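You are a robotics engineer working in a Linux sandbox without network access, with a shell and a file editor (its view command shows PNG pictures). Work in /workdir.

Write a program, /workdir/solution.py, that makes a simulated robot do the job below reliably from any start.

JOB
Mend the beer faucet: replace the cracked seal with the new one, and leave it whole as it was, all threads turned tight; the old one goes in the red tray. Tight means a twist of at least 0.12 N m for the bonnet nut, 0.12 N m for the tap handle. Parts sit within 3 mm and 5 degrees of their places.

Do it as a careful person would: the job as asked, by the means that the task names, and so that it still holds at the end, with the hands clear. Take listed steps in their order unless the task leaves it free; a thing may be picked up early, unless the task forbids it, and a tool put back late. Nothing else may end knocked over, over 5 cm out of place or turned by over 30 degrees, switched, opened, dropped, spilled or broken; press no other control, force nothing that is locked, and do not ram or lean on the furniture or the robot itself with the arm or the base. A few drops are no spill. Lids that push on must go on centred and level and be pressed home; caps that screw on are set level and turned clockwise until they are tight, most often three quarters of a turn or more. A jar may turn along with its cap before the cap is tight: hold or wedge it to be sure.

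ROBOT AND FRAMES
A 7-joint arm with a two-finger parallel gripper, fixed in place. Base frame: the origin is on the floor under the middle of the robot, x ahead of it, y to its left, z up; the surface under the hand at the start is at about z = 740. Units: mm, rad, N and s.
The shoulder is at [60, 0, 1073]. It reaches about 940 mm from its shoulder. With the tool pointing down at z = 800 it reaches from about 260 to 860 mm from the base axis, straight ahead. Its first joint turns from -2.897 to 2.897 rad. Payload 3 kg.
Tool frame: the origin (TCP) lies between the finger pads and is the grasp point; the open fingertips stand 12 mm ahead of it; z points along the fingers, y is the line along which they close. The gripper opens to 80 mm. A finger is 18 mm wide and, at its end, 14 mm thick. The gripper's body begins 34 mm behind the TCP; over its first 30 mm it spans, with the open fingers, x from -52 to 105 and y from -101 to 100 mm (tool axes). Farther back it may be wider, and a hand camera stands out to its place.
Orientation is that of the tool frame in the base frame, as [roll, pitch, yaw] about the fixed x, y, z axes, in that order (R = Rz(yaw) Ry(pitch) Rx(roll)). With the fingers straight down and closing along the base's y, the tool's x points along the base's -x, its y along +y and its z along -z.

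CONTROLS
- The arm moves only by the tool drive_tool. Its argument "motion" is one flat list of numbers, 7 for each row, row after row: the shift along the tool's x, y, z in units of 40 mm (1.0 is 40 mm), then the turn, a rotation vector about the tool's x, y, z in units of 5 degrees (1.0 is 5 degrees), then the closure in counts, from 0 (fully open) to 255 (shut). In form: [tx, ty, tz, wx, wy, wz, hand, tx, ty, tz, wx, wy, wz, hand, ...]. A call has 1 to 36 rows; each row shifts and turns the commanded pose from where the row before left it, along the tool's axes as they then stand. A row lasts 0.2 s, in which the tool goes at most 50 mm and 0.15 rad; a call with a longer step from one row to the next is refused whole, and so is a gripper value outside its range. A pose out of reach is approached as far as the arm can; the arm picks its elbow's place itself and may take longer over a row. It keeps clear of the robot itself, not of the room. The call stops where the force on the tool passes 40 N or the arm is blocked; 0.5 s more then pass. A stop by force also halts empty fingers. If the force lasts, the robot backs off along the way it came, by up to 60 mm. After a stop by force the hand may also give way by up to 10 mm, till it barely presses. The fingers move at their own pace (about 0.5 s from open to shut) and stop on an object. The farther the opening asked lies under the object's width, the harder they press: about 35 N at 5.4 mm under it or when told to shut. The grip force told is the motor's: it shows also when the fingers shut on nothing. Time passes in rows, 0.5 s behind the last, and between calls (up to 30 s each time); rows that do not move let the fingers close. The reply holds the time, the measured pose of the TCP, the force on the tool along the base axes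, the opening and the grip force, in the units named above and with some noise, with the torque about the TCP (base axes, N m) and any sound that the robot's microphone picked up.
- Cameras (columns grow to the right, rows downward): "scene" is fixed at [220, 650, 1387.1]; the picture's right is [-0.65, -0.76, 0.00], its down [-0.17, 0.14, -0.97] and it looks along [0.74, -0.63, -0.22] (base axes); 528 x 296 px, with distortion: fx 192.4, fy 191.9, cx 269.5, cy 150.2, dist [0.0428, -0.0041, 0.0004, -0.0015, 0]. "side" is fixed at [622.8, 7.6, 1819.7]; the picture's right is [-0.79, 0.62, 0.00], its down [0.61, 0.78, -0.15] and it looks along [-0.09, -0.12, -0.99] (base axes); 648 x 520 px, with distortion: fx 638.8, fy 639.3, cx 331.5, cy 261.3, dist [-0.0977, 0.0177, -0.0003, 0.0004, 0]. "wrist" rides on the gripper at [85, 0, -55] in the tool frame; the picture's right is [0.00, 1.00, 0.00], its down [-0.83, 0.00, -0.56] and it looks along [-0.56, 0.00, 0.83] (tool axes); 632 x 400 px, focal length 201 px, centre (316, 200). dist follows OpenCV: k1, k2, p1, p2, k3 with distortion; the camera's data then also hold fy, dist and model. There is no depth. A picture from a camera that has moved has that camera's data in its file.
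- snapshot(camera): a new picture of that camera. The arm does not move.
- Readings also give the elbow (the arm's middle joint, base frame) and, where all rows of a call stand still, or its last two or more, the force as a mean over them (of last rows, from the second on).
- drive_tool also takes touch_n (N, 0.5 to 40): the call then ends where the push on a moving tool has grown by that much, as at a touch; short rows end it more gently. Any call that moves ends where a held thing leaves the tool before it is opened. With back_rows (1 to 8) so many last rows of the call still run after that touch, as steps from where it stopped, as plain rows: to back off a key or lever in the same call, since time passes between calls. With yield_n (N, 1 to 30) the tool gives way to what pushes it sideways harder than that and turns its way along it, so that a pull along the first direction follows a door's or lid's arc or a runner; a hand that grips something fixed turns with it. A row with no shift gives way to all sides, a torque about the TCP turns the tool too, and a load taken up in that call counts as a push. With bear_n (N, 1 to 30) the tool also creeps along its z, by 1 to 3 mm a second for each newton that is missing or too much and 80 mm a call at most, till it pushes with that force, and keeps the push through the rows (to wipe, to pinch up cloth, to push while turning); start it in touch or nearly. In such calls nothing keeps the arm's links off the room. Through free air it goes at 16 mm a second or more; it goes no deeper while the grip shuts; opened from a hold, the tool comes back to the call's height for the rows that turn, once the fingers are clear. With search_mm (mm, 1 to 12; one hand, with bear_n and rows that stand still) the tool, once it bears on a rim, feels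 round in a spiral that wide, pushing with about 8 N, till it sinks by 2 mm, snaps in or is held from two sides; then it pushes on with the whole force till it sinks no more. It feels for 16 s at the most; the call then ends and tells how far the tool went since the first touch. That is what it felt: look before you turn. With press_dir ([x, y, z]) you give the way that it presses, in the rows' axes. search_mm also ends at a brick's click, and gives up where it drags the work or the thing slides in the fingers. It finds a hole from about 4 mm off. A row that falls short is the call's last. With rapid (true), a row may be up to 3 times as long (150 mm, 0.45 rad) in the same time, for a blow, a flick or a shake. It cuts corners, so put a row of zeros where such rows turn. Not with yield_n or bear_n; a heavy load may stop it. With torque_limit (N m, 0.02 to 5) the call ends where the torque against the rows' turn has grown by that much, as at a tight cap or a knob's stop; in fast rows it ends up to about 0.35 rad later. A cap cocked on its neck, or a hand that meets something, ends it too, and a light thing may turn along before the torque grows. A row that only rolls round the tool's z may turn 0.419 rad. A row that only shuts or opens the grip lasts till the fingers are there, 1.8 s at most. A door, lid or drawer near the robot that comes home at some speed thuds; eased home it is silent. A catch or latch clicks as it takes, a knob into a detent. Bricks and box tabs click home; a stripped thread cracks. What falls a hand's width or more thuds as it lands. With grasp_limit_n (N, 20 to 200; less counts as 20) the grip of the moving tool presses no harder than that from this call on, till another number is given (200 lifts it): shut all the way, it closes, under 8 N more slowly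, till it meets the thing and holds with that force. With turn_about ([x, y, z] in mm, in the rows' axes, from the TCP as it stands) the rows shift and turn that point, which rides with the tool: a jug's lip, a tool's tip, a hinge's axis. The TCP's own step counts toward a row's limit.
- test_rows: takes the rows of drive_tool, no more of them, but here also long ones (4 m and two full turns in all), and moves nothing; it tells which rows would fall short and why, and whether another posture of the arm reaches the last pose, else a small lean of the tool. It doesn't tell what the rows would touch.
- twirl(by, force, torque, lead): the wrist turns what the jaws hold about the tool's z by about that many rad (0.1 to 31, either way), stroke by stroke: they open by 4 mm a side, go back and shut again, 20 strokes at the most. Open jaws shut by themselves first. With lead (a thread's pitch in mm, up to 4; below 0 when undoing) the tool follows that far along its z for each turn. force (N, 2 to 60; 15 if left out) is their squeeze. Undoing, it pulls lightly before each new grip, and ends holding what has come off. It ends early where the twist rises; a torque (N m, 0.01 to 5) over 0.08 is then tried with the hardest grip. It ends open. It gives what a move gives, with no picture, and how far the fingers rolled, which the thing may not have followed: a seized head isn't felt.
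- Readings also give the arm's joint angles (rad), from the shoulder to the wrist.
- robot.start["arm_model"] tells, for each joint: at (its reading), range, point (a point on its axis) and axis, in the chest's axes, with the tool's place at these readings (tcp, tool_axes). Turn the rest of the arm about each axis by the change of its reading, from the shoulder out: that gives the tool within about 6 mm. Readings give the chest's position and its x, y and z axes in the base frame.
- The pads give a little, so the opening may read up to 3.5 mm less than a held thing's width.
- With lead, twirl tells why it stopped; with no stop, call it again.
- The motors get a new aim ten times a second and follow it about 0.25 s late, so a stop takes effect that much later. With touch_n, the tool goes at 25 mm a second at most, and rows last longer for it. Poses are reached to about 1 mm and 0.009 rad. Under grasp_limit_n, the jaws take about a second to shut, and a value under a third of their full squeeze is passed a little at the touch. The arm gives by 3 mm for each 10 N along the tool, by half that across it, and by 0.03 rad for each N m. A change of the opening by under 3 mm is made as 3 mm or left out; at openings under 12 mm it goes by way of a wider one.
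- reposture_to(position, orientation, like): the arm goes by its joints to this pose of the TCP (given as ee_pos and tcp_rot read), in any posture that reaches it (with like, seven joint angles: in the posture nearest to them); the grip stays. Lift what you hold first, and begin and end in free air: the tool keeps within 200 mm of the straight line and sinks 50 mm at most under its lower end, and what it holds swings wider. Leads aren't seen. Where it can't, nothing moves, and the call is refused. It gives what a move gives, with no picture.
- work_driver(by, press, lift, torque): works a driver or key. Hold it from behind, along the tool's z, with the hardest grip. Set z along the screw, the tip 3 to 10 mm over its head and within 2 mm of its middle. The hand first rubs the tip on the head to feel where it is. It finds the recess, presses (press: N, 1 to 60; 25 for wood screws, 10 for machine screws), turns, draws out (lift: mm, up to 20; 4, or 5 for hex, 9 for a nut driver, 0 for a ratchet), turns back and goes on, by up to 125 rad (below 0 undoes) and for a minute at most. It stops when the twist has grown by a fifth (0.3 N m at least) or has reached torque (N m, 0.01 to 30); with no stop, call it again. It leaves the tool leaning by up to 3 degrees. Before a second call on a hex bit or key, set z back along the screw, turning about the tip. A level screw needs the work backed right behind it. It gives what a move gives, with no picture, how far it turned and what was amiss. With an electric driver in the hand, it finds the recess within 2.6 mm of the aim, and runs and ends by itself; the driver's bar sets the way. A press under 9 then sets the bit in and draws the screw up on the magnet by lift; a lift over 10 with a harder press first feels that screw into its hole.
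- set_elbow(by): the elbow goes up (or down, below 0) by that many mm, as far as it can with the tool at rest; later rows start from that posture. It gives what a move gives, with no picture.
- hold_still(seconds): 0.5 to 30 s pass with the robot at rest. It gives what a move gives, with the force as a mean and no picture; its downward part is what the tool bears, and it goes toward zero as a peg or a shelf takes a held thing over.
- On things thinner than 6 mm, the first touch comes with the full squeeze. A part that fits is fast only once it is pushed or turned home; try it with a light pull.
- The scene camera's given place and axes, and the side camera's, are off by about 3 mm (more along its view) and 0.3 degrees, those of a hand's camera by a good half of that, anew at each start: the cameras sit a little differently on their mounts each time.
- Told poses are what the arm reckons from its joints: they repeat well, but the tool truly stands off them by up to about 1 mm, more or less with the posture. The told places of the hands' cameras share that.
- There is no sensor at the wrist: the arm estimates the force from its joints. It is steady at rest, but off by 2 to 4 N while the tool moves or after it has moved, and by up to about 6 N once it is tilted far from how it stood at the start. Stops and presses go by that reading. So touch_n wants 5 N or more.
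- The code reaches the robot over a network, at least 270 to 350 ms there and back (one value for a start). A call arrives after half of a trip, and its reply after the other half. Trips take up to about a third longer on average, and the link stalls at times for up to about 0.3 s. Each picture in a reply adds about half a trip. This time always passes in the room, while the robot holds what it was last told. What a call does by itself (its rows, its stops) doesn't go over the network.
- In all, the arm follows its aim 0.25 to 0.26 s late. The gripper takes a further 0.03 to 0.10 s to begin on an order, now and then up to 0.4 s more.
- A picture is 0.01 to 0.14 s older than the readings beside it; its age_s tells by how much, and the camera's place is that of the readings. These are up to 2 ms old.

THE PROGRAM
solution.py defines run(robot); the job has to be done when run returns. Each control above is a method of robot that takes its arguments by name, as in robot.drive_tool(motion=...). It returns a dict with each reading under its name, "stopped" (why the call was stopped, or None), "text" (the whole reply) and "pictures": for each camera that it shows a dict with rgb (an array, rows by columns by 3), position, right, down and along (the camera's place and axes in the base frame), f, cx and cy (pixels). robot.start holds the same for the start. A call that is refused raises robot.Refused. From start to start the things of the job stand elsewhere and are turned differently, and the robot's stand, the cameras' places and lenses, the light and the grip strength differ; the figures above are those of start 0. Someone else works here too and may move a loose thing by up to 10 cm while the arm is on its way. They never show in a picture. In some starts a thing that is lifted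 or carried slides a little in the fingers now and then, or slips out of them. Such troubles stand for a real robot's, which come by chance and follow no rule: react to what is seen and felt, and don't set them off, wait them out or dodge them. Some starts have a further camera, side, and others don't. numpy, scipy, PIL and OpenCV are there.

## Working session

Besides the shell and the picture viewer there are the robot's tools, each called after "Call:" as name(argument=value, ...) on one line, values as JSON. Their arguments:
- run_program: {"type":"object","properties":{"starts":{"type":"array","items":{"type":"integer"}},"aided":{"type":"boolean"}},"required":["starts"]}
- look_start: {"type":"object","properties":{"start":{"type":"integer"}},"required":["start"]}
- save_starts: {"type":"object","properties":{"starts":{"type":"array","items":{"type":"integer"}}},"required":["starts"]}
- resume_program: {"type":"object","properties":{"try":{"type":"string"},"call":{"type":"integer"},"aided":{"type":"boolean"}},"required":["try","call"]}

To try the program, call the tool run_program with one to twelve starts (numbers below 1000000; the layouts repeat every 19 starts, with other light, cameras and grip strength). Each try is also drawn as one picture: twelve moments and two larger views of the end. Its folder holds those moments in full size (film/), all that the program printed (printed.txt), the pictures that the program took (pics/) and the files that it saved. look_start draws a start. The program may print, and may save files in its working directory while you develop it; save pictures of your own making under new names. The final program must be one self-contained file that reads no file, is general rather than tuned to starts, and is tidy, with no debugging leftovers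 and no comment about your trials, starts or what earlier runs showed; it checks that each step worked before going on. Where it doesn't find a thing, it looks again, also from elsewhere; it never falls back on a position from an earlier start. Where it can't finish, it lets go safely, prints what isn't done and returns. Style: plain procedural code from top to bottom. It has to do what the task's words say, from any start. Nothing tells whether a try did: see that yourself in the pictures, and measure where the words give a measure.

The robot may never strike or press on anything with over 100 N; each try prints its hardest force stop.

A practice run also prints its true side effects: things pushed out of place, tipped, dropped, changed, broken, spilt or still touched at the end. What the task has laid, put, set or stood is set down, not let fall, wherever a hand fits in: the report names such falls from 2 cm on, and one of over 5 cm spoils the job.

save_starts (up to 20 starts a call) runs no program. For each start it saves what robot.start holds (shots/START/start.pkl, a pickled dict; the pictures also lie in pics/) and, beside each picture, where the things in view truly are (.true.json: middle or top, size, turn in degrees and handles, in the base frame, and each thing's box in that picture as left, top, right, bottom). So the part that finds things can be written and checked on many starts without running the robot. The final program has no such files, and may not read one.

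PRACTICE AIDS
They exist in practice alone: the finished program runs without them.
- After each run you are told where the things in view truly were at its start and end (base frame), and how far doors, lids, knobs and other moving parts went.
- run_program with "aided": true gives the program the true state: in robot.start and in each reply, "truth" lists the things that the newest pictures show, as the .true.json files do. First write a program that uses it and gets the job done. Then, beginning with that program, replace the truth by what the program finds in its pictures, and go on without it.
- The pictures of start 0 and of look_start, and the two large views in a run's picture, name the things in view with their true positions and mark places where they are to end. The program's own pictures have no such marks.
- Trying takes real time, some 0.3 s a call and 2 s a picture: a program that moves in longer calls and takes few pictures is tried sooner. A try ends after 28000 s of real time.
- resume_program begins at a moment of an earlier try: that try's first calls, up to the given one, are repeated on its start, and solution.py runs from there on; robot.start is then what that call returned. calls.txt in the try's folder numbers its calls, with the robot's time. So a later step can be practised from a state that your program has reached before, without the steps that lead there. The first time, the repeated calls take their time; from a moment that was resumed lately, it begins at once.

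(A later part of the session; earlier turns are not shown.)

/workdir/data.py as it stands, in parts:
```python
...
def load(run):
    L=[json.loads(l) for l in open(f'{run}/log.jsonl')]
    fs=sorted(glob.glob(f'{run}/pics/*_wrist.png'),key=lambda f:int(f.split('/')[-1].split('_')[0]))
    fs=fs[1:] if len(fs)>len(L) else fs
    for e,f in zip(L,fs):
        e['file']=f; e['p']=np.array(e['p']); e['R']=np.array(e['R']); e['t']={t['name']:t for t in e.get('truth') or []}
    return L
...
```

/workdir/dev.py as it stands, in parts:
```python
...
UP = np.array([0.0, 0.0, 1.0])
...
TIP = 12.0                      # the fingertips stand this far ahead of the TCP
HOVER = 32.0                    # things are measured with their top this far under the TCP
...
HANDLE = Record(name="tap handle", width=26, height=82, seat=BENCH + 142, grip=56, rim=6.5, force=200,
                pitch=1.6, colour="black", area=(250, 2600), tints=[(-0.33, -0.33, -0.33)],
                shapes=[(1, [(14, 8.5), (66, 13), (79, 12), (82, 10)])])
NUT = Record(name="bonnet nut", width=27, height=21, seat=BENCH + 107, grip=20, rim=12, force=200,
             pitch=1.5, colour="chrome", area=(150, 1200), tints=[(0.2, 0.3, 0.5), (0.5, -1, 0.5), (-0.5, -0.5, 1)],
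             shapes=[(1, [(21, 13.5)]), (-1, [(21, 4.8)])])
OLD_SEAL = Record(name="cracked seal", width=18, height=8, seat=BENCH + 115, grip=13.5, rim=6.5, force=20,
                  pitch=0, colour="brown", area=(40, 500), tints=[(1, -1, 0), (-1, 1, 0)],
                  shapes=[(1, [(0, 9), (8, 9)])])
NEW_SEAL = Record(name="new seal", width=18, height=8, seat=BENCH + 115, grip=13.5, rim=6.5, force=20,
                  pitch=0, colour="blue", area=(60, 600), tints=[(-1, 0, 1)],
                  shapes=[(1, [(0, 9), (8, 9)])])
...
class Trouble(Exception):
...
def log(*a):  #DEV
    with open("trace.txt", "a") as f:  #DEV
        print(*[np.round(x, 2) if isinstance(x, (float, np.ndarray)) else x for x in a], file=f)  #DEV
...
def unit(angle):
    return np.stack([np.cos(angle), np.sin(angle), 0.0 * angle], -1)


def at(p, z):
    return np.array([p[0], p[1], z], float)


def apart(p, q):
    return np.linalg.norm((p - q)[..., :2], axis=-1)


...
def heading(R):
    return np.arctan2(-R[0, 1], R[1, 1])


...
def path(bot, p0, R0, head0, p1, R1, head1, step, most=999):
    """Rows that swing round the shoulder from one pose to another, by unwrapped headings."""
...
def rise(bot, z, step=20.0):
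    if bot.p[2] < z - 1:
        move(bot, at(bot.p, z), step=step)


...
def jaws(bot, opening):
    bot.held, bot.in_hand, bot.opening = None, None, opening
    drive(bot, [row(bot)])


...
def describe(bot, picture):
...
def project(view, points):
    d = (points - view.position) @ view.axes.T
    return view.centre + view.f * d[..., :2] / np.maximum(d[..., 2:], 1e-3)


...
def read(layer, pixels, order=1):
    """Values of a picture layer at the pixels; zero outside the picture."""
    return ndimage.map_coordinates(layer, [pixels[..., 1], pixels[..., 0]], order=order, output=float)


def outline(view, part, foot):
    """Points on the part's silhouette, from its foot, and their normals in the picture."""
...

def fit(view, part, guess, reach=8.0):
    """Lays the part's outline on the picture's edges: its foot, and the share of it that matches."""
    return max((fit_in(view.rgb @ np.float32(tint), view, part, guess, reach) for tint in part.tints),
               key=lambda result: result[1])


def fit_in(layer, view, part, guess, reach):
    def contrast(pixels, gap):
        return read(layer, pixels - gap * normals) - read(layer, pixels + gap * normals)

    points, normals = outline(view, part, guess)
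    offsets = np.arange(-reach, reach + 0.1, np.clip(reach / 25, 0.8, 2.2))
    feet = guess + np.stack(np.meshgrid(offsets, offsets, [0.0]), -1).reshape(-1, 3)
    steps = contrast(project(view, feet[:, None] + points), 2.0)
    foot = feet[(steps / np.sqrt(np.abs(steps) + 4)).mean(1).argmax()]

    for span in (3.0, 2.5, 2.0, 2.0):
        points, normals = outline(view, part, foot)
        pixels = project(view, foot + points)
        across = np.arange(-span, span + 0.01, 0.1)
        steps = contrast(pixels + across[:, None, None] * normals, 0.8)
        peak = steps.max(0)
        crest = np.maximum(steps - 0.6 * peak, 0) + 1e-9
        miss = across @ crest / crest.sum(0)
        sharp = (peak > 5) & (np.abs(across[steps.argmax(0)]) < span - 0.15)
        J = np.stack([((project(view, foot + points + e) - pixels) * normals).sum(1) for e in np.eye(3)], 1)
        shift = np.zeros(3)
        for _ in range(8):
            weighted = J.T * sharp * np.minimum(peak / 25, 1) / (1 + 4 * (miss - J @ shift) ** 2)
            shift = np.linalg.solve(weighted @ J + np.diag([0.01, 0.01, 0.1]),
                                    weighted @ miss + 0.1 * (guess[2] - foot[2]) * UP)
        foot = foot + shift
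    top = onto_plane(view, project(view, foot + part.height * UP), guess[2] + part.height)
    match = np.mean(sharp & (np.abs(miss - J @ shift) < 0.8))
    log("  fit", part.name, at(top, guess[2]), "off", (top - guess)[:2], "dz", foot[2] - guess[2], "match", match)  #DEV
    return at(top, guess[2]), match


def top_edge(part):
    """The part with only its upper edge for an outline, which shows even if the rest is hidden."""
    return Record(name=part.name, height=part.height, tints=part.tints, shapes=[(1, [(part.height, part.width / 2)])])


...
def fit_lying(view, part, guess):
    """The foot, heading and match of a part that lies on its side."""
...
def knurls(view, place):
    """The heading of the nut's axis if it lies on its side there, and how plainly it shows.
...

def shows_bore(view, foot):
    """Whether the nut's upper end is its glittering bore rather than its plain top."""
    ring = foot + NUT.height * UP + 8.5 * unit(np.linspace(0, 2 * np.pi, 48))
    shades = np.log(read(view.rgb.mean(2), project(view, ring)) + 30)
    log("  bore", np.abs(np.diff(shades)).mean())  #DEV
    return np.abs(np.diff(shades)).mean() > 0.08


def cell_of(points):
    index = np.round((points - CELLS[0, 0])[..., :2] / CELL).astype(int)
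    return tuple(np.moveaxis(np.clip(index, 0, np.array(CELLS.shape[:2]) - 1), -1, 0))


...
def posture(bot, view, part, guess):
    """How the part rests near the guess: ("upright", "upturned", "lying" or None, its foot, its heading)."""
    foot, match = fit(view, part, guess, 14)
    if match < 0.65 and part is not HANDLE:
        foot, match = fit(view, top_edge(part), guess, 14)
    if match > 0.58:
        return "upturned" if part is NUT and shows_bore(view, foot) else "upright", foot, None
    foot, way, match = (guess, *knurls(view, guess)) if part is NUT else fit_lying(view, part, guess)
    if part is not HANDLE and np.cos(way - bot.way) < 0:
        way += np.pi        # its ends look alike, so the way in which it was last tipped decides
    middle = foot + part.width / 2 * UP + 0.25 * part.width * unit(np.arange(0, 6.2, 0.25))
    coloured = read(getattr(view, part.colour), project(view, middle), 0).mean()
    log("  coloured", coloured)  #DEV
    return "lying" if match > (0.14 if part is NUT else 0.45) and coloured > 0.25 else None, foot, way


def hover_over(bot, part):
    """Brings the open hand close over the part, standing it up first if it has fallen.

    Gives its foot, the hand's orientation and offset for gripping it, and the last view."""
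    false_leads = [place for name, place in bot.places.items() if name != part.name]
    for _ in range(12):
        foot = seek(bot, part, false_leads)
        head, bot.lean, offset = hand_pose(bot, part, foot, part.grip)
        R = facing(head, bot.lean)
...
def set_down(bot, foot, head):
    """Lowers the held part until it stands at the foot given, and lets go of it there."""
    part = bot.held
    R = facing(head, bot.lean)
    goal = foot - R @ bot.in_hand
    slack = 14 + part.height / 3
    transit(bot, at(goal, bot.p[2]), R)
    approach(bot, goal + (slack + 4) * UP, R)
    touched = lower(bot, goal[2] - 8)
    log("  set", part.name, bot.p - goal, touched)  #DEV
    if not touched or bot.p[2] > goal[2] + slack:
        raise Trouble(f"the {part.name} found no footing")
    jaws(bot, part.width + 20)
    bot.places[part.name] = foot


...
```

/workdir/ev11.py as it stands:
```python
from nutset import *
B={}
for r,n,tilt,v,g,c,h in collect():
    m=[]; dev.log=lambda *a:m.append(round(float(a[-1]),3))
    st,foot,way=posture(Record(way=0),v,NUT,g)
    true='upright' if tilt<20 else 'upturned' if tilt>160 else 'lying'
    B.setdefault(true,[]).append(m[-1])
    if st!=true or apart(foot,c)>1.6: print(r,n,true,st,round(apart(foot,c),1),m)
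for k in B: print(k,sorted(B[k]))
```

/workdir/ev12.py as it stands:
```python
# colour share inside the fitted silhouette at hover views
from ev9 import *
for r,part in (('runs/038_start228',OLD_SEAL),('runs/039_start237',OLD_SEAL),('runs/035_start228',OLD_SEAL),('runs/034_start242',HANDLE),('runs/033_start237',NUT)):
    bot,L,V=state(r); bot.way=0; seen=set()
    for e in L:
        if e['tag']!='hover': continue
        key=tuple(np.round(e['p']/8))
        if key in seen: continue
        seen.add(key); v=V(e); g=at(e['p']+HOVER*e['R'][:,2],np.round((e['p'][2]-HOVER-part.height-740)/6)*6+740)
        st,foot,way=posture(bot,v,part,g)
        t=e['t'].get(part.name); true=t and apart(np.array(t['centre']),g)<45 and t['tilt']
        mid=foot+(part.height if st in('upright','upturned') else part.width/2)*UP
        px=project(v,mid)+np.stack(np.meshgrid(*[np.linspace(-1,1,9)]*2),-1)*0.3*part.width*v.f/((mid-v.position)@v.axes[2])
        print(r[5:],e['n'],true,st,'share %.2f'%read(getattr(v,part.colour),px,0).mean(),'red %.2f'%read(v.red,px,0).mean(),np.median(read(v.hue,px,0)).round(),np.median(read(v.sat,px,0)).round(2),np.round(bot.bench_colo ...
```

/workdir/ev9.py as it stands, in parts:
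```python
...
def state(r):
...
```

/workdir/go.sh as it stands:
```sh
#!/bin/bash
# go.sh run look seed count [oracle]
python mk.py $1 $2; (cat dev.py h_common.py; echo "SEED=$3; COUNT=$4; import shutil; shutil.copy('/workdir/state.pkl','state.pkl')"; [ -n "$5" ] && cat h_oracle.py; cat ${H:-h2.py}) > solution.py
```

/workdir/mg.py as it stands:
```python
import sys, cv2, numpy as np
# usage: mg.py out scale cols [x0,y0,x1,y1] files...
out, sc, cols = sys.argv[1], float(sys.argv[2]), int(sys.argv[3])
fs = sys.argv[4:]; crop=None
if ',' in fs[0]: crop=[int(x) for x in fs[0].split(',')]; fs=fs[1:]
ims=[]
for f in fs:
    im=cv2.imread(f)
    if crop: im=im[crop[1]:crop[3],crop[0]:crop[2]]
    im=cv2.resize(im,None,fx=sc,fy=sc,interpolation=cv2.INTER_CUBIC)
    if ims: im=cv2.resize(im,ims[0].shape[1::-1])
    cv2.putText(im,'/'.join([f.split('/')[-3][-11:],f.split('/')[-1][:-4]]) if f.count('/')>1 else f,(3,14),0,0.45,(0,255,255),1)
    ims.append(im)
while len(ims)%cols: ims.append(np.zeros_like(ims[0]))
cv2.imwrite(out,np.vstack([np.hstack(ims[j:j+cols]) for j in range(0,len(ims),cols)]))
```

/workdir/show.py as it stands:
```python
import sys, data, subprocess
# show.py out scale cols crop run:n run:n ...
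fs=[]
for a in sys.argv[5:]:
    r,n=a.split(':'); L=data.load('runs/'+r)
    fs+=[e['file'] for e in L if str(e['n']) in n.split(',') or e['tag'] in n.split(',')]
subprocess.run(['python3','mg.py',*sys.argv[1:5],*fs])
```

View /workdir/v/a.png

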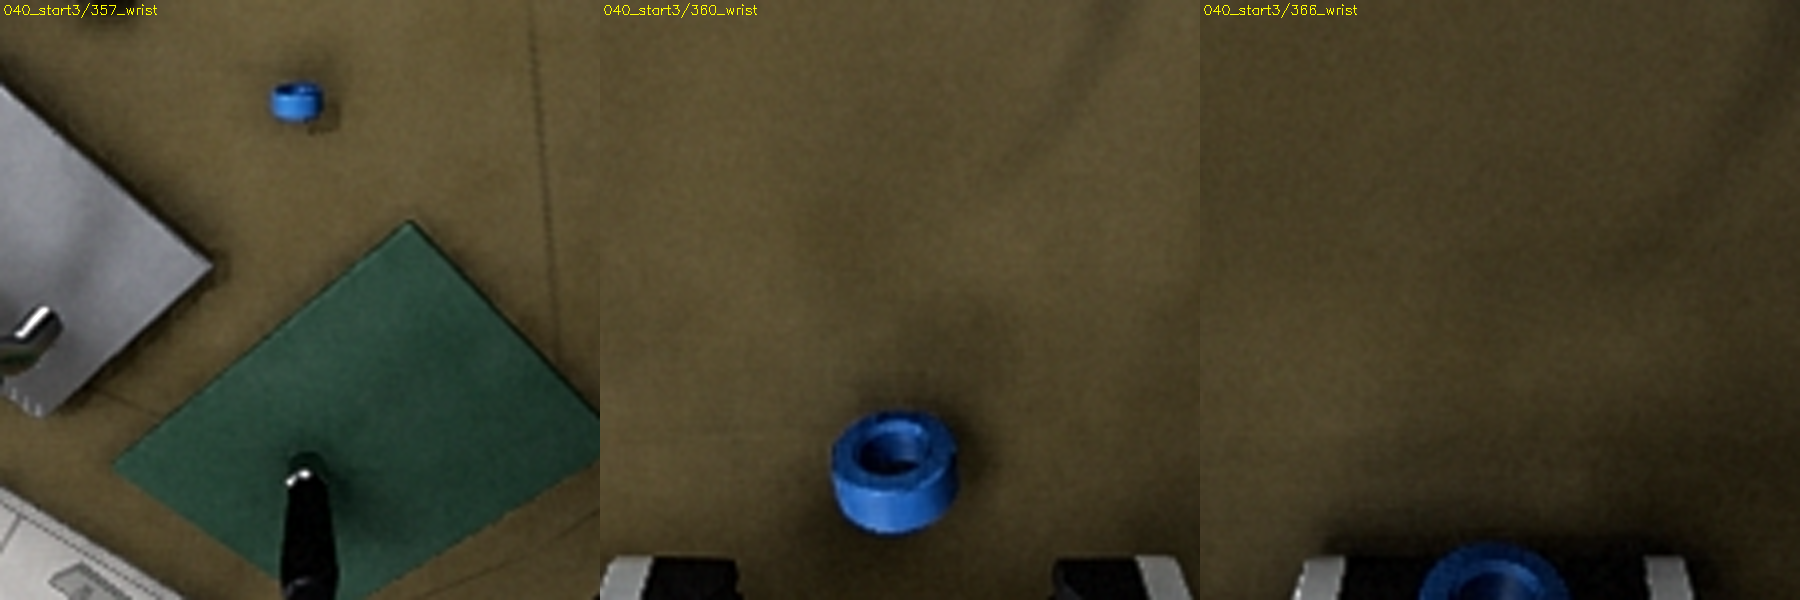

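```bash
cd /workdir && cat > t4.py <<'EOF'
from ev9 import *
bot,L,V=state('runs/034_start242'); dev.log=lambda *a:print(*[np.round(x,2) if not isinstance(x,str) else x for x in a])
e=L[29]; v=V(e)
for g in ([303.22,482.51],[304.1,482.3],[304,482],[303,484],[306,480],[300,485]): fit(v,HANDLE,np.array(g+[740.]),14)
for g in ([303.22,482.51],[304.1,482.3],[304,482],[303,484],[306,480],[300,485]): fit(v,HANDLE,np.array(g+[744.]),14)
EOF
python t4.py; python show.py v/a.png 4 3 241,85,391,265 034_start242:29,30,52
cat > sealset.py <<'EOF'
import glob, os, numpy as np, data, dev
from dev import *
dev.log=lambda *a:None
def collect(first='runs/025'):
    for r in sorted(glob.glob('runs/0[2-9]*')):
        if not os.path.exists(r+'/log.jsonl') or r<first: continue
        L=data.load(r); seen=set()
        for e in L:
          for P in (NEW_SEAL,OLD_SEAL):
            if e['tag']!='hover' or P.name not in e['t'] or 'file' not in e: continue
            t=e['t'][P.name]; c=np.array(t['centre'])
            z=740 if c[2]-(4 if t['tilt']<20 or t['tilt']>160 else 9)<743 else 746
            g=at(e['p']+HOVER*e['R'][:,2],z)
            if c[2]>800 or abs(e['p'][2]-740-8-HOVER)>10 or apart(g,c)>15: continue
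            key=tuple(np.round(e['p']/8))+(round(heading(e['R'])*3),)
            if key in seen: continue
            seen.add(key)
            bot=Record(R=e['R'],lens=np.array(e['lens']),width=e['w'],held=None,bench_colour=(41,0.47))
            yield r[5:],e['n'],P,t['tilt'],describe(bot,data.pic(e)),g,c
if __name__=='__main__':
    for r,n,P,tilt,v,g,c in collect():
        f0,m0=fit(v,P,g,14)
        if m0<0.65: f0,m0=fit(v,top_edge(P),g,14)
        sh=lambda r:read(v.rgb.mean(2),project(v,f0+8*UP+r*unit(np.arange(0,6.28,0.2))))
        H=Record(name='h',height=8,tints=[(0.33,0.33,0.33)],shapes=[(-1,[(8,4.7)])]); f1,m1=fit(v,H,f0,1.0)
        print(f"{r:13s}{n:3d} {P.name[:3]} tilt {tilt:3d} m {m0:.2f} err {apart(f0,c):3.1f} ratio {sh(2.5).mean()/np.median(sh(7)):.2f} hole {m1:.2f} {apart(f0,f1):.1f}")
EOF
python sealset.py
```

```text
  fit tap handle [303.32 482.68 740.  ] off [0.1  0.17] dz 3.89 match 0.84
  fit tap handle [303.32 482.68 740.  ] off [-0.78  0.38] dz 3.89 match 0.84
  fit tap handle [306.58 486.17 740.  ] off [2.58 4.17] dz 2.24 match 0.34
  fit tap handle [304.91 485.83 740.  ] off [1.91 1.83] dz 8.75 match 0.66
  fit tap handle [303.32 482.68 740.  ] off [-2.68  2.68] dz 3.89 match 0.84
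  fit tap handle [303.32 482.68 740.  ] off [ 3.32 -2.32] dz 3.89 match 0.84
  fit tap handle [301.62 479.21 744.  ] off [-1.6 -3.3] dz 0.13 match 0.85
  fit tap handle [301.62 479.21 744.  ] off [-2.48 -3.09] dz 0.13 match 0.85
  fit tap handle [301.62 479.21 744.  ] off [-2.38 -2.79] dz 0.13 match 0.85
  fit tap handle [301.62 479.21 744.  ] off [-1.38 -4.79] dz 0.13 match 0.85
  fit tap handle [301.62 479.21 744.  ] off [-4.38 -0.79] dz 0.13 match 0.85
  fit tap handle [301.62 479.21 744.  ] off [ 1.62 -5.79] dz 0.13 match 0.85
025_start228  22 new tilt   0 m 0.90 err 0.8 ratio 0.07 hole 0.75 1.0
025_start229  21 new tilt   0 m 0.98 err 1.1 ratio 0.04 hole 0.79 0.6
025_start231  21 new tilt   0 m 0.96 err 0.9 ratio 0.04 hole 0.71 1.2
025_start231  24 new tilt   0 m 0.96 err 0.8 ratio 0.02 hole 0.62 1.1
025_start232  21 new tilt   0 m 0.98 err 0.7 ratio 0.02 hole 0.58 1.1
025_start233  21 new tilt   0 m 0.92 err 0.5 ratio 0.08 hole 0.88 1.0
025_start234  33 new tilt   0 m 0.96 err 0.8 ratio 0.06 hole 0.71 1.0
025_start235  21 new tilt   0 m 0.88 err 0.4 ratio 0.17 hole 0.96 1.4
025_start236  24 new tilt   0 m 0.98 err 0.7 ratio 0.02 hole 0.42 0.9
025_start236  27 new tilt   0 m 0.96 err 0.7 ratio 0.03 hole 0.46 1.1
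025_start236  30 new tilt   0 m 0.96 err 0.8 ratio 0.03 hole 0.62 1.0
025_start237  24 cra tilt   0 m 1.00 err 2.2 ratio 0.26 hole 1.00 1.0
025_start238  25 new tilt   0 m 0.96 err 0.5 ratio 0.13 hole 0.92 1.0
025_start239  21 new tilt   0 m 0.94 err 2.1 ratio 0.03 hole 0.79 1.2
025_start240  21 new tilt   0 m 0.92 err 0.8 ratio 0.03 hole 0.67 0.9
026_start228  22 new tilt   0 m 0.92 err 0.5 ratio 0.03 hole 0.42 1.3
026_start229  22 new tilt   0 m 0.92 err 1.1 ratio 0.04 hole 0.67 0.7
026_start231  22 new tilt   0 m 0.96 err 0.6 ratio 0.03 hole 0.75 1.0
026_start234  22 new tilt   0 m 0.98 err 0.6 ratio 0.08 hole 0.71 0.9
026_start237  22 new tilt   0 m 0.94 err 0.6 ratio 0.24 hole 1.00 1.2
026_start237  26 new tilt   0 m 0.88 err 0.4 ratio 0.19 hole 0.83 0.8
026_start237  39 new tilt   0 m 0.79 err 0.5 ratio 0.04 hole 1.00 0.2
026_start238  24 new tilt   0 m 0.81 err 0.8 ratio 0.06 hole 0.92 0.6
026_start241  34 new tilt   0 m 1.00 err 0.9 ratio 0.04 hole 0.58 1.3
026_start242  23 new tilt   0 m 1.00 err 0.8 ratio 0.03 hole 0.54 1.4
026_start242  31 new tilt   0 m 0.98 err 0.6 ratio 0.05 hole 0.58 1.5
026_start242  39 new tilt   0 m 1.00 err 0.8 ratio 0.04 hole 0.46 1.2
026_start242  55 new tilt   0 m 0.96 err 0.1 ratio 0.04 hole 0.62 1.3
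026_start243  26 new tilt   0 m 0.98 err 0.4 ratio 0.09 hole 0.75 1.1
026_start244  22 new tilt   0 m 0.85 err 2.2 ratio 0.19 hole 0.88 1.6
026_start244  28 new tilt 180 m 0.82 err 1.3 ratio 0.02 hole 0.62 1.2
026_start245  23 new tilt   0 m 0.96 err 0.9 ratio 0.17 hole 0.88 1.2
026_start246  22 new tilt   0 m 0.88 err 2.0 ratio 0.06 hole 0.75 1.1
027_start112  26 new tilt   0 m 0.90 err 0.4 ratio 0.13 hole 0.83 1.0
027_start228  26 new tilt   0 m 0.84 err 0.4 ratio 0.02 hole 0.42 1.2
027_start237  26 new tilt   0 m 0.94 err 0.9 ratio 0.24 hole 0.88 1.2
027_start242  26 new tilt   0 m 1.00 err 0.6 ratio 0.03 hole 0.50 1.4
027_start244  29 new tilt   0 m 0.92 err 1.9 ratio 0.19 hole 0.83 1.6
027_start3    26 new tilt   0 m 0.92 err 0.2 ratio 0.02 hole 0.58 1.0
035_start228   4 cra tilt   0 m 0.93 err 0.8 ratio 0.24 hole 0.67 0.9
035_start228  20 cra tilt   0 m 0.95 err 1.0 ratio 0.23 hole 0.75 0.9
035_start228  30 cra tilt   0 m 1.00 err 0.9 ratio 0.22 hole 0.79 0.7
035_start228  56 cra tilt   0 m 0.95 err 0.7 ratio 0.22 hole 0.54 1.3
036_start228   4 cra tilt  90 m 0.27 err 12.3 ratio 1.14 hole 0.33 3.7
036_start228  15 cra tilt  90 m 0.42 err 7.6 ratio 0.90 hole 0.25 3.0
036_start228  25 cra tilt  90 m 0.32 err 11.4 ratio 1.37 hole 0.21 1.5
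036_start228  35 cra tilt  90 m 0.32 err 8.4 ratio 0.96 hole 0.33 4.5
037_start228   3 cra tilt  90 m 0.36 err 8.1 ratio 1.15 hole 0.17 2.9
037_start228  25 cra tilt  90 m 0.33 err 7.9 ratio 0.91 hole 0.12 2.6
037_start228  29 cra tilt  90 m 0.38 err 7.6 ratio 1.34 hole 0.33 4.8
038_start228   3 cra tilt  90 m 0.45 err 8.5 ratio 1.21 hole 0.12 2.4
038_start228   5 cra tilt  90 m 0.31 err 5.9 ratio 1.21 hole 0.33 0.5
038_start228   7 cra tilt  90 m 0.38 err 8.2 ratio 1.33 hole 0.46 4.7
038_start228   9 cra tilt  90 m 0.46 err 6.1 ratio 0.88 hole 0.46 2.1
039_start237   4 cra tilt   0 m 0.96 err 1.2 ratio 0.18 hole 0.96 0.8
039_start237  10 cra tilt   0 m 1.00 err 0.7 ratio 0.20 hole 1.00 0.4
039_start237  16 cra tilt   0 m 0.67 err 0.4 ratio 0.03 hole 0.92 0.7
039_start237  17 cra tilt   0 m 0.59 err 0.7 ratio 0.03 hole 0.71 0.2
039_start237  23 cra tilt 180 m 1.00 err 0.6 ratio 0.21 hole 1.00 0.3
039_start237  24 cra tilt 180 m 0.98 err 0.7 ratio 0.22 hole 1.00 0.3
039_start237  30 cra tilt 180 m 0.96 err 0.5 ratio 0.16 hole 0.83 1.0
040_start3     3 new tilt   0 m 0.94 err 0.8 ratio 0.13 hole 0.75 1.1
040_start3     6 new tilt  90 m 0.79 err 5.3 ratio 1.31 hole 0.33 2.3
```

View /workdir/v/a.png

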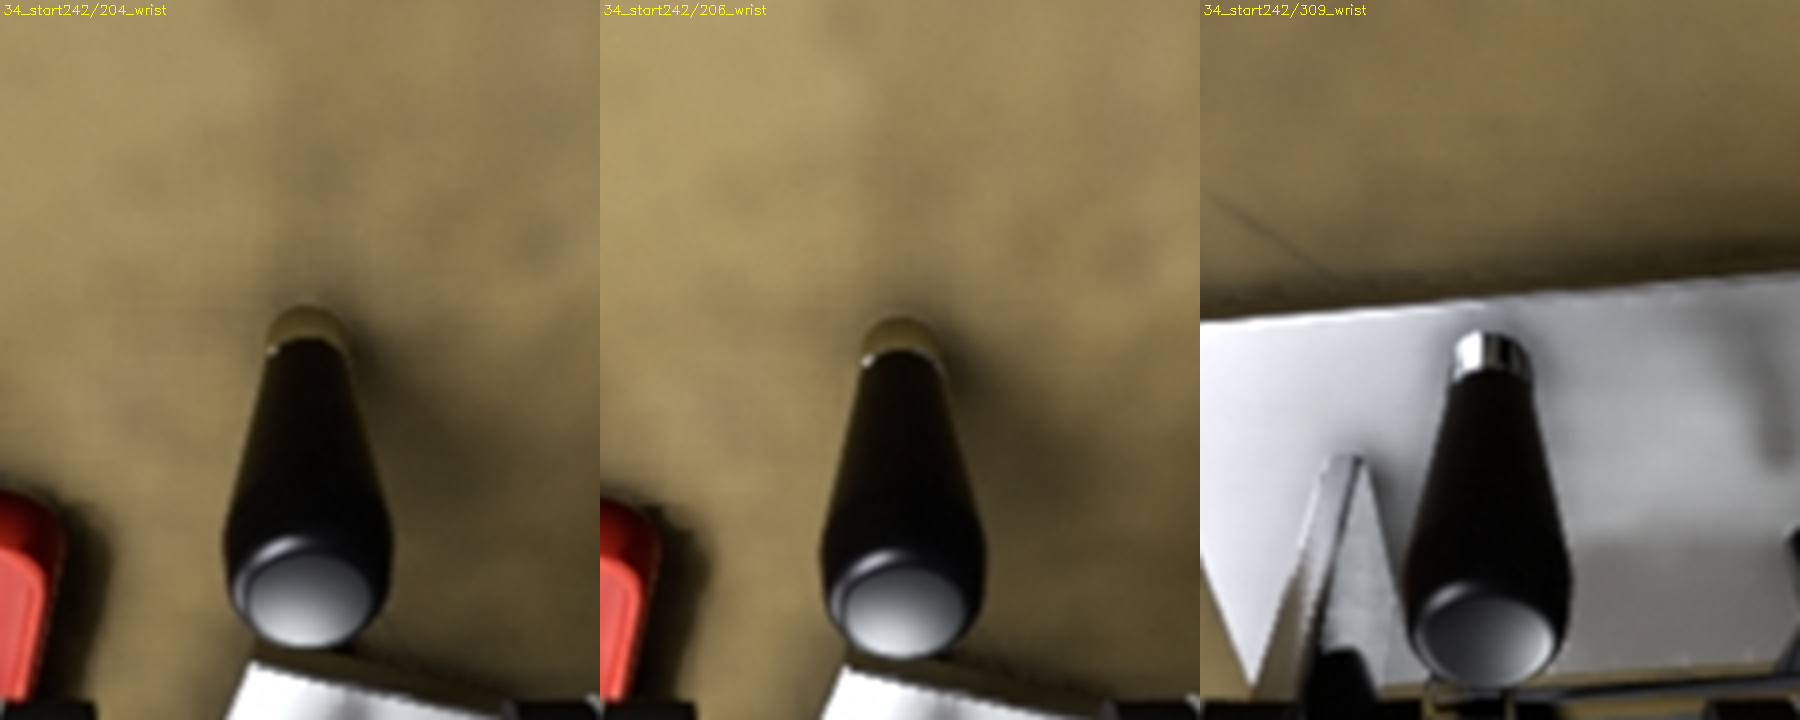

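```bash
cd /workdir && cat > ev13.py <<'EOF'
# fit errors at all stored hover views of upright parts, with jittered guesses
import glob, os, sys, numpy as np, data, dev
from dev import *
dev.log=lambda *a:None
rng=np.random.default_rng(0); E={}
for r in sorted(glob.glob('runs/02[5-7]*')+glob.glob('runs/03[349]*')):
    L=data.load(r); seen=set()
    for e in L:
      for P in (NEW_SEAL,NUT,HANDLE):
        if e['tag']!='hover' or P.name not in e['t'] or 'file' not in e: continue
        t=e['t'][P.name]; c=np.array(t['centre']); z=round((c[2]-P.height/2-740)/6)*6+740
        if t['tilt']>5 or c[2]>800 or abs(e['p'][2]-z-P.height-HOVER)>6 or apart(e['p']+HOVER*e['R'][:,2],c)>15 or tuple(c) in seen: continue
        seen.add(tuple(c))
        v=describe(Record(R=e['R'],lens=np.array(e['lens']),width=e['w'],held=None,bench_colour=(41,0.47)),data.pic(e))
        R=[fit(v,P,at(c[:2]+rng.uniform(-6,6,2),z),14) for _ in range(4)]
        for f,m in R: E.setdefault(P.name,[]).append((apart(f,c),m))
        if max(apart(f,c) for f,m in R)>2.3 or min(m for f,m in R)<0.65: print(r[5:],e['n'],P.name,[(round(float(apart(f,c)),1),round(float(m),2)) for f,m in R])
for k,v in E.items(): v=np.array(v); print(k,len(v),np.percentile(v[:,0],[50,90,99]).round(2),np.percentile(v[:,1],[1,10,50]).round(2))
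EOF
time python ev13.py; python - <<'EOF'
s=open('dev.py').read()
def rep(a,b,n=1):
    global s
    assert s.count(a)==n,(a,s.count(a))
    s=s.replace(a,b)
a=s.index("def fit(view"); b=s.index("    for span in (3.0, 2.5")
s=s[:a]+'''def contrast(layer, pixels, normals):
    return read(layer, pixels - normals) - read(layer, pixels + normals)


def fit(view, part, guess, reach=8.0):
    """Lays the part's outline on the picture's edges: its foot, and the share of it that matches."""
    points, normals = outline(view, part, guess)
    offsets = np.arange(-reach, reach + 0.1, np.clip(reach / 25, 0.8, 2.2))
    feet = guess + np.stack(np.meshgrid(offsets, offsets, [0.0]), -1).reshape(-1, 3)
    pixels = project(view, feet[:, None] + points)
    results = []
    for tint in part.tints:
        layer = view.rgb @ np.float32(tint)
        steps = contrast(layer, pixels, 2 * normals)
        scores = (steps / np.sqrt(np.abs(steps) + 4)).mean(1)
        for _ in range(3):
            results.append(refine(view, layer, part, feet[scores.argmax()]))
            scores[apart(feet, feet[scores.argmax()]) < 2.5] = -np.inf
    foot, match = max(results, key=lambda result: result[1])
    log("  fit", part.name, foot, "off", (foot - guess)[:2], "match", match)  #DEV
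    return foot, match


def refine(view, layer, part, guess):
    foot = guess
'''+s[b:]
rep('''contrast(pixels + across[:, None, None] * normals, 0.8)''','''contrast(layer, pixels + across[:, None, None] * normals, 0.8 * normals)''')
rep('''    match = np.mean(sharp & (np.abs(miss - J @ shift) < 0.8))
    log("  fit", part.name, at(top, guess[2]), "off", (top - guess)[:2], "dz", foot[2] - guess[2], "match", match)  #DEV
    return at(top, guess[2]), match
''','''    return at(top, guess[2]), np.mean(sharp & (np.abs(miss - J @ shift) < 0.8))
''')
a=s.index("def shows_bore"); b=s.index("def cell_of")
s=s[:a]+'''def round_about(view, layer, centre, distance):
    """Values of a picture layer along a level circle."""
    return read(layer, project(view, centre + distance * unit(np.linspace(0, 2 * np.pi, 48))))


'''+s[b:]
a=s.index("    if match > 0.58:"); b=s.index("def hover_over")
s=s[:a]+'''    hole, face = (round_about(view, view.rgb.mean(2), foot + part.height * UP, share * part.width) for share in (0.14, 0.34))
    if match > 0.58 and part is NUT:
        # Its top is plain, while its bore glitters.
        return "upturned" if np.abs(np.diff(np.log(face + 30))).mean() > 0.08 else "upright", foot, None
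    if match > 0.58 and (part is HANDLE or hole.mean() < 0.55 * np.median(face)):
        return "upright", foot, None
    foot, way, match = (guess, *knurls(view, guess)) if part is NUT else fit_lying(view, part, guess)
    if part is not HANDLE and np.cos(way - bot.way) < 0:
        way += np.pi        # its ends look alike, so the way in which it was last tipped decides
    coloured = round_about(view, getattr(view, part.colour), foot + part.width / 2 * UP, part.width / 4).mean()
    return "lying" if match > (0.14 if part is NUT else 0.45) and coloured > 0.25 else None, foot, way


'''+s[b:]
rep('''    jaws(bot, part.width + 20)
    bot.places[part.name] = foot''','''    rise(bot, foot[2] + TIP + 2.2)      # fingertips that rest on the ground would catch as they open
    jaws(bot, part.width + 20)
    bot.places[part.name] = foot''')
open('dev.py','w').write(s)
EOF
time python ev13.py; python t4.py
```

```text
new seal 132 [0.76 1.93 2.25] [0.81 0.88 0.96]
bonnet nut 128 [0.59 1.35 1.92] [0.72 0.76 0.92]
tap handle 124 [0.71 1.28 1.39] [0.67 0.87 0.96]
new seal 132 [0.76 1.93 2.25] [0.81 0.88 0.96]
bonnet nut 128 [0.59 1.35 1.92] [0.72 0.76 0.92]
tap handle 124 [0.71 1.28 1.39] [0.68 0.87 0.96]
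  fit tap handle [303.32 482.68 740.  ] off [0.1  0.17] match 0.84
  fit tap handle [303.32 482.68 740.  ] off [-0.78  0.38] match 0.84
  fit tap handle [303.32 482.68 740.  ] off [-0.68  0.68] match 0.84
  fit tap handle [303.32 482.68 740.  ] off [ 0.32 -1.32] match 0.84
  fit tap handle [303.32 482.68 740.  ] off [-2.68  2.68] match 0.84
  fit tap handle [303.32 482.68 740.  ] off [ 3.32 -2.32] match 0.84
  fit tap handle [301.62 479.21 744.  ] off [-1.6 -3.3] match 0.85
  fit tap handle [301.62 479.21 744.  ] off [-2.48 -3.09] match 0.85
  fit tap handle [301.62 479.21 744.  ] off [-2.38 -2.79] match 0.85
  fit tap handle [301.62 479.21 744.  ] off [-1.38 -4.79] match 0.85
  fit tap handle [301.62 479.21 744.  ] off [-4.38 -0.79] match 0.85
  fit tap handle [301.62 479.21 744.  ] off [ 1.62 -5.79] match 0.85
real	0m10.823s
user	0m10.840s
sys	0m0.104s

real	0m11.465s
user	0m11.605s
sys	0m0.088s
```

```bash
cd /workdir && python ev11.py | cut -c1-100 | head -4; python ev12.py | cut -c1-40 | grep -v upright; H=h3.py ./go.sh 027_start3 28 1 3 o
```

```text
025_start232 27 upright upright 1.7 [0.989]
027_start242 37 upright upright 1.9 [0.945]
031_start228 10 lying lying 2.1 [0.391, 0.444, 0.265]
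upright [0.716, 0.742, 0.75, 0.756, 0.795, 0.837, 0.839, 0.841, 0.843, 0.849, 0.854, 0.86, 0.86, 0.8
038_start228 3 90 lying share 0.53 red 0
038_start228 5 90 lying share 0.86 red 0
038_start228 7 90 lying share 0.74 red 0
038_start228 9 90 None share 0.64 red 0.
038_start228 16 None None share 0.17 red
039_start237 40 False None share 0.00 re
039_start237 60 False None share 0.00 re
035_start228 11 False None share 0.04 re
035_start228 45 False None share 0.00 re
034_start242 5 87 lying share 0.32 red 0
034_start242 9 87 lying share 0.88 red 0
034_start242 37 87 lying share 0.52 red 
034_start242 41 87 lying share 0.89 red 
033_start237 21 180 upturned share 0.58 
033_start237 25 180 upturned share 0.59 
over stem new seal CALL 281 471.2 s snapshot {'bonnet nut': array([124., 500., 740.]), 'tap handle': array([ 39., 737., 740.]), 'cracked seal': array([314., 432., 740.])}
```

Call:
resume_program(try="027_start3", call=281, aided=true)

```text
start 3: the program crashed; ended at 786 s after 126 calls; force stops 1, the hardest at 40 N; side effects: none; picture: runs/041_start3/film.png
truly, at the start (base frame, mm): new seal middle [48.0, 604.0, 744.0], turned -143.0 degrees; bonnet nut middle [173.0, 612.0, 857.0], turned -45.0 degrees; tap handle middle [173.0, 612.0, 923.0], turned -45.0 degrees; faucet scrap top [304.0, 424.0, 744.0], turned -45.0 degrees
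truly, at the end (base frame, mm): new seal middle [63.0, 532.0, 744.0], turned -25.0 degrees; bonnet nut middle [124.0, 500.0, 750.0], turned 164.0 degrees; tap handle middle [39.0, 737.0, 787.0], turned 141.0 degrees; cracked seal middle [314.0, 432.0, 748.0], turned 7.0 degrees; faucet scrap top [304.0, 424.0, 744.0], turned -45.0 degrees; beer faucet middle [191.0, 595.0, 819.0], turned -45.0 degrees; bar mat middle [11.0, 732.0, 743.0], turned -45.0 degrees; red tray middle [304.0, 424.0, 752.0], turned -45.0 degrees; faucet leaflet middle [301.0, 790.0, 873.0], turned -45.0 degrees; table football ball middle [467.0, 447.0, 761.0], turned -133.0 degrees; odds dish middle [467.0, 447.0, 749.0], turned -43.0 degrees
  lies at [ 49. 549. 749.] 90
The new seal has fallen over; standing it up.
  in hand [-0.7  0.5 -0.1] 179 lean 0.0
  lies at [216. 414. 744.] 0
  in hand [0.8 0.2 0.1] 0 lean 0.0
STOP 784.2 stopped in row 6: the force on the tool passed its limit at 40 N (the readings are from after the stop); the commanded pose is now the measured one
Traceback (most recent call last):
  File "solution.py", line 1224, in run
    move(bot, at(foot, HIGH), facing(head)); approach(bot, g + 80 * UP, facing(head)); approach(bot, g + 25 * UP, facing(head, -0.85)); approach(bot, g, facing(head, -0.85))
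                                                                                       ~~~~~~~~^^^^^^^^^^^^^^^^^^^^^^^^^^^^^^^^^^^^^^^
  File "solution.py", line 216, in approach
    raise Trouble("the hand met something on its way down")
<run_path>.Trouble: the hand met something on its way down
```

```bash
cd /workdir && cp dev.py dev_v4.py && cp dev.py solution.py
```

```text
(no output)
```

Call:
run_program(starts=[229,234,238,241,243,244,245,228,112], aided=true)

```text
start 229: the program ran to its end; ended at 845 s after 508 calls; force stops 0; side effects: none; picture: runs/042_start229/film.png
truly, at the start (base frame, mm): new seal middle [129.0, 460.0, 744.0], turned 71.0 degrees; bonnet nut middle [209.0, 576.0, 857.0], turned -45.0 degrees; tap handle middle [209.0, 576.0, 923.0], turned -45.0 degrees; faucet scrap top [339.0, 389.0, 744.0], turned -45.0 degrees
truly, at the end (base frame, mm): new seal middle [209.0, 578.0, 859.0], turned 34.0 degrees; bonnet nut middle [209.0, 577.0, 858.0], turned -155.0 degrees; tap handle middle [209.0, 577.0, 924.0], turned -146.0 degrees; cracked seal middle [345.0, 396.0, 748.0], turned -1.0 degrees; faucet scrap top [339.0, 389.0, 744.0], turned -45.0 degrees; beer faucet middle [226.0, 560.0, 819.0], turned -45.0 degrees; faucet leaflet middle [363.0, 731.0, 873.0], turned -45.0 degrees; bar mat middle [46.0, 697.0, 743.0], turned -45.0 degrees; table football ball middle [417.0, 453.0, 761.0], turned -134.0 degrees; red tray middle [339.0, 389.0, 752.0], turned -45.0 degrees; odds dish middle [417.0, 453.0, 749.0], turned -44.0 degrees
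The faucet is mended.

start 234: the program ran to its end; ended at 877 s after 529 calls; force stops 0; side effects: none; picture: runs/042_start234/film.png
truly, at the start (base frame, mm): new seal middle [114.0, 636.0, 744.0], turned -68.0 degrees; bonnet nut middle [315.0, 682.0, 857.0], turned -45.0 degrees; tap handle middle [315.0, 682.0, 923.0], turned -45.0 degrees; faucet scrap top [445.0, 495.0, 744.0], turned -45.0 degrees
truly, at the end (base frame, mm): new seal middle [316.0, 684.0, 859.0], turned -106.0 degrees; bonnet nut middle [316.0, 684.0, 858.0], turned -149.0 degrees; tap handle middle [316.0, 684.0, 924.0], turned -172.0 degrees; cracked seal middle [450.0, 501.0, 748.0], turned -6.0 degrees; faucet scrap top [445.0, 495.0, 744.0], turned -45.0 degrees; beer faucet middle [333.0, 666.0, 819.0], turned -46.0 degrees; faucet leaflet middle [464.0, 835.0, 873.0], turned -45.0 degrees; bar mat middle [152.0, 803.0, 743.0], turned -45.0 degrees; red tray middle [445.0, 495.0, 752.0], turned -45.0 degrees; table football ball middle [586.0, 508.0, 761.0], turned -109.0 degrees; odds dish middle [586.0, 508.0, 749.0], turned -19.0 degrees
STOP 581.6 stopped in row 10: it sank and bears again, or is held from two sides; the commanded pose is now the measured one
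The faucet is mended.

start 238: the program ran to its end; ended at 741 s after 430 calls; force stops 0; side effects: none; picture: runs/042_start238/film.png
truly, at the start (base frame, mm): new seal middle [-9.0, 809.0, 750.0], turned -24.0 degrees; bonnet nut middle [173.0, 682.0, 857.0], turned -45.0 degrees; tap handle middle [173.0, 682.0, 923.0], turned -45.0 degrees; faucet scrap top [304.0, 495.0, 744.0], turned -45.0 degrees
truly, at the end (base frame, mm): new seal middle [185.0, 740.0, 759.0], turned -81.0 degrees; bonnet nut middle [200.0, 528.0, 750.0], turned -176.0 degrees; tap handle middle [108.0, 620.0, 781.0], turned 167.0 degrees; cracked seal middle [306.0, 501.0, 748.0], turned 8.0 degrees; faucet scrap top [304.0, 495.0, 744.0], turned -45.0 degrees; red tray middle [304.0, 495.0, 752.0], turned -45.0 degrees; table football ball middle [459.0, 560.0, 761.0], turned -119.0 degrees; odds dish middle [459.0, 560.0, 749.0], turned -29.0 degrees; beer faucet middle [191.0, 665.0, 819.0], turned -45.0 degrees
STOP 501.4 stopped in row 10: it sank and bears again, or is held from two sides; the commanded pose is now the measured one
STOP 529.6 stopped in row 10: it sank and bears again, or is held from two sides; the commanded pose is now the measured one
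Trying to fit the new seal: the new seal is not on the faucet.
Trying to fit the new seal: the new seal was not found.
Trying to fit the new seal: the new seal was not found.
Trying to fit the new seal: the new seal was not found.
Trying to fit the new seal: the new seal was not found.
Not done: fit the new seal; screw the bonnet nut tight; screw the tap handle tight

start 241: the program ran to its end; ended at 883 s after 530 calls; force stops 0; side effects: none; picture: runs/042_start241/film.png
truly, at the start (base frame, mm): new seal middle [472.0, 338.0, 744.0], turned 0.0 degrees; bonnet nut middle [605.0, 260.0, 857.0], turned -90.0 degrees; tap handle middle [605.0, 260.0, 923.0], turned -90.0 degrees; faucet scrap top [565.0, 35.0, 744.0], turned -90.0 degrees
truly, at the end (base frame, mm): new seal middle [608.0, 261.0, 859.0], turned -80.0 degrees; bonnet nut middle [607.0, 262.0, 858.0], turned 101.0 degrees; tap handle middle [607.0, 262.0, 924.0], turned 166.0 degrees; cracked seal middle [571.0, 35.0, 748.0], turned -46.0 degrees; faucet scrap top [565.0, 35.0, 744.0], turned -90.0 degrees; beer faucet middle [607.0, 237.0, 819.0], turned -90.0 degrees; faucet leaflet middle [799.0, 340.0, 873.0], turned -90.0 degrees; bar mat middle [575.0, 460.0, 743.0], turned -90.0 degrees; red tray middle [565.0, 35.0, 752.0], turned -90.0 degrees; table football ball middle [675.0, -36.0, 761.0], turned 168.0 degrees; odds dish middle [675.0, -36.0, 749.0], turned -102.0 degrees
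no match at hover bonnet nut
STOP 573.2 stopped in row 10: it sank and bears again, or is held from two sides; the commanded pose is now the measured one
The faucet is mended.

start 243: the program ran to its end; ended at 1070 s after 616 calls; force stops 0; side effects: none; picture: runs/042_start243/film.png
truly, at the start (base frame, mm): new seal middle [368.0, 252.0, 744.0], turned 159.0 degrees; bonnet nut middle [555.0, 360.0, 857.0], turned -90.0 degrees; tap handle middle [555.0, 360.0, 923.0], turned -90.0 degrees; faucet scrap top [515.0, 135.0, 744.0], turned -90.0 degrees
truly, at the end (base frame, mm): new seal middle [555.0, 363.0, 859.0], turned 121.0 degrees; bonnet nut middle [555.0, 363.0, 858.0], turned -91.0 degrees; tap handle middle [555.0, 363.0, 924.0], turned 130.0 degrees; cracked seal middle [520.0, 136.0, 748.0], turned -51.0 degrees; faucet scrap top [515.0, 135.0, 744.0], turned -90.0 degrees; beer faucet middle [555.0, 338.0, 819.0], turned -89.0 degrees; faucet leaflet middle [755.0, 388.0, 873.0], turned -88.0 degrees; bar mat middle [525.0, 560.0, 743.0], turned -90.0 degrees; red tray middle [515.0, 135.0, 752.0], turned -90.0 degrees; table football ball middle [629.0, 26.0, 761.0], turned 177.0 degrees
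STOP 468.9 stopped in row 10: it sank and bears again, or is held from two sides; the commanded pose is now the measured one
STOP 541.1 stopped in row 5: the held thing left the tool; the commanded pose is now the measured one
Trying to screw the bonnet nut tight: the bonnet nut slipped out of the fingers.
The bonnet nut has fallen over; standing it up.
The bonnet nut has fallen over; standing it up.
The bonnet nut has fallen over; standing it up.
STOP 779.1 stopped in row 10: it sank and bears again, or is held from two sides; the commanded pose is now the measured one
The faucet is mended.

start 244: the program ran to its end; ended at 878 s after 525 calls; force stops 0; side effects: none; picture: runs/042_start244/film.png
truly, at the start (base frame, mm): new seal middle [523.0, 660.0, 750.0], turned 102.0 degrees; bonnet nut middle [605.0, 410.0, 857.0], turned -90.0 degrees; tap handle middle [605.0, 410.0, 923.0], turned -90.0 degrees; faucet scrap top [565.0, 185.0, 744.0], turned -90.0 degrees
truly, at the end (base frame, mm): new seal middle [606.0, 410.0, 859.0], turned 97.0 degrees; bonnet nut middle [606.0, 410.0, 858.0], turned 55.0 degrees; tap handle middle [606.0, 410.0, 924.0], turned 125.0 degrees; cracked seal middle [565.0, 190.0, 748.0], turned -52.0 degrees; faucet scrap top [565.0, 185.0, 744.0], turned -90.0 degrees; beer faucet middle [606.0, 385.0, 819.0], turned -90.0 degrees; faucet leaflet middle [794.0, 451.0, 873.0], turned -90.0 degrees; red tray middle [565.0, 185.0, 752.0], turned -90.0 degrees; bar mat middle [504.0, 645.0, 743.0], turned -84.0 degrees; table football ball middle [723.0, 159.0, 761.0], turned -162.0 degrees; odds dish middle [723.0, 159.0, 749.0], turned -72.0 degrees
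no match at hover bonnet nut
The faucet is mended.

start 245: the program ran to its end; ended at 997 s after 596 calls; force stops 0; side effects: none; picture: runs/042_start245/film.png
truly, at the start (base frame, mm): new seal middle [38.0, 649.0, 750.0], turned 151.0 degrees; bonnet nut middle [279.0, 647.0, 857.0], turned -45.0 degrees; tap handle middle [279.0, 647.0, 923.0], turned -45.0 degrees; faucet scrap top [410.0, 460.0, 744.0], turned -45.0 degrees
truly, at the end (base frame, mm): new seal middle [280.0, 649.0, 859.0], turned 107.0 degrees; bonnet nut middle [280.0, 648.0, 858.0], turned 157.0 degrees; tap handle middle [280.0, 648.0, 924.0], turned -172.0 degrees; cracked seal middle [412.0, 463.0, 748.0], turned -16.0 degrees; faucet scrap top [410.0, 460.0, 744.0], turned -45.0 degrees; beer faucet middle [297.0, 630.0, 819.0], turned -45.0 degrees; faucet leaflet middle [404.0, 802.0, 873.0], turned -44.0 degrees; red tray middle [410.0, 460.0, 752.0], turned -45.0 degrees; bar mat middle [45.0, 747.0, 743.0], turned -42.0 degrees; table football ball middle [564.0, 539.0, 761.0], turned -154.0 degrees; odds dish middle [564.0, 539.0, 749.0], turned -64.0 degrees
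STOP 469.9 stopped in row 10: it sank and bears again, or is held from two sides; the commanded pose is now the measured one
STOP 535.6 stopped in row 5: the held thing left the tool; the commanded pose is now the measured one
Trying to screw the bonnet nut tight: the bonnet nut slipped out of the fingers.
The bonnet nut has fallen over; standing it up.
The bonnet nut has fallen over; standing it up.
The faucet is mended.

start 228: the program ran to its end; ended at 874 s after 512 calls; force stops 0; side effects: none; picture: runs/042_start228/film.png
truly, at the start (base frame, mm): new seal middle [702.0, 25.0, 750.0], turned 121.0 degrees; bonnet nut middle [647.0, -138.0, 857.0], turned -135.0 degrees; tap handle middle [647.0, -138.0, 923.0], turned -135.0 degrees; faucet scrap top [460.0, -269.0, 744.0], turned -135.0 degrees
truly, at the end (base frame, mm): new seal middle [649.0, -139.0, 859.0], turned 55.0 degrees; bonnet nut middle [649.0, -139.0, 858.0], turned 55.0 degrees; tap handle middle [649.0, -139.0, 924.0], turned 121.0 degrees; cracked seal middle [462.0, -268.0, 748.0], turned -101.0 degrees; faucet scrap top [460.0, -269.0, 744.0], turned -135.0 degrees; beer faucet middle [631.0, -156.0, 819.0], turned -136.0 degrees; faucet leaflet middle [810.0, -251.0, 873.0], turned -134.0 degrees; red tray middle [460.0, -269.0, 752.0], turned -135.0 degrees; table football ball middle [536.0, -371.0, 761.0], turned 125.0 degrees; bar mat middle [774.0, 69.0, 743.0], turned -140.0 degrees; odds dish middle [536.0, -371.0, 749.0], turned -145.0 degrees
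The faucet is mended.

start 112: the program ran to its end; ended at 915 s after 519 calls; force stops 0; side effects: none; picture: runs/042_start112/film.png
truly, at the start (base frame, mm): new seal middle [38.0, 649.0, 750.0], turned 151.0 degrees; bonnet nut middle [279.0, 647.0, 857.0], turned -45.0 degrees; tap handle middle [279.0, 647.0, 923.0], turned -45.0 degrees; faucet scrap top [410.0, 460.0, 744.0], turned -45.0 degrees
truly, at the end (base frame, mm): new seal middle [280.0, 649.0, 859.0], turned 105.0 degrees; bonnet nut middle [280.0, 649.0, 858.0], turned -144.0 degrees; tap handle middle [280.0, 649.0, 924.0], turned 171.0 degrees; cracked seal middle [413.0, 466.0, 748.0], turned -3.0 degrees; faucet scrap top [410.0, 460.0, 744.0], turned -45.0 degrees; beer faucet middle [297.0, 631.0, 819.0], turned -46.0 degrees; faucet leaflet middle [404.0, 802.0, 873.0], turned -44.0 degrees; red tray middle [410.0, 460.0, 752.0], turned -45.0 degrees; bar mat middle [45.0, 747.0, 743.0], turned -42.0 degrees; table football ball middle [564.0, 539.0, 761.0], turned -154.0 degrees; odds dish middle [564.0, 539.0, 749.0], turned -64.0 degrees
The faucet is mended.
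```

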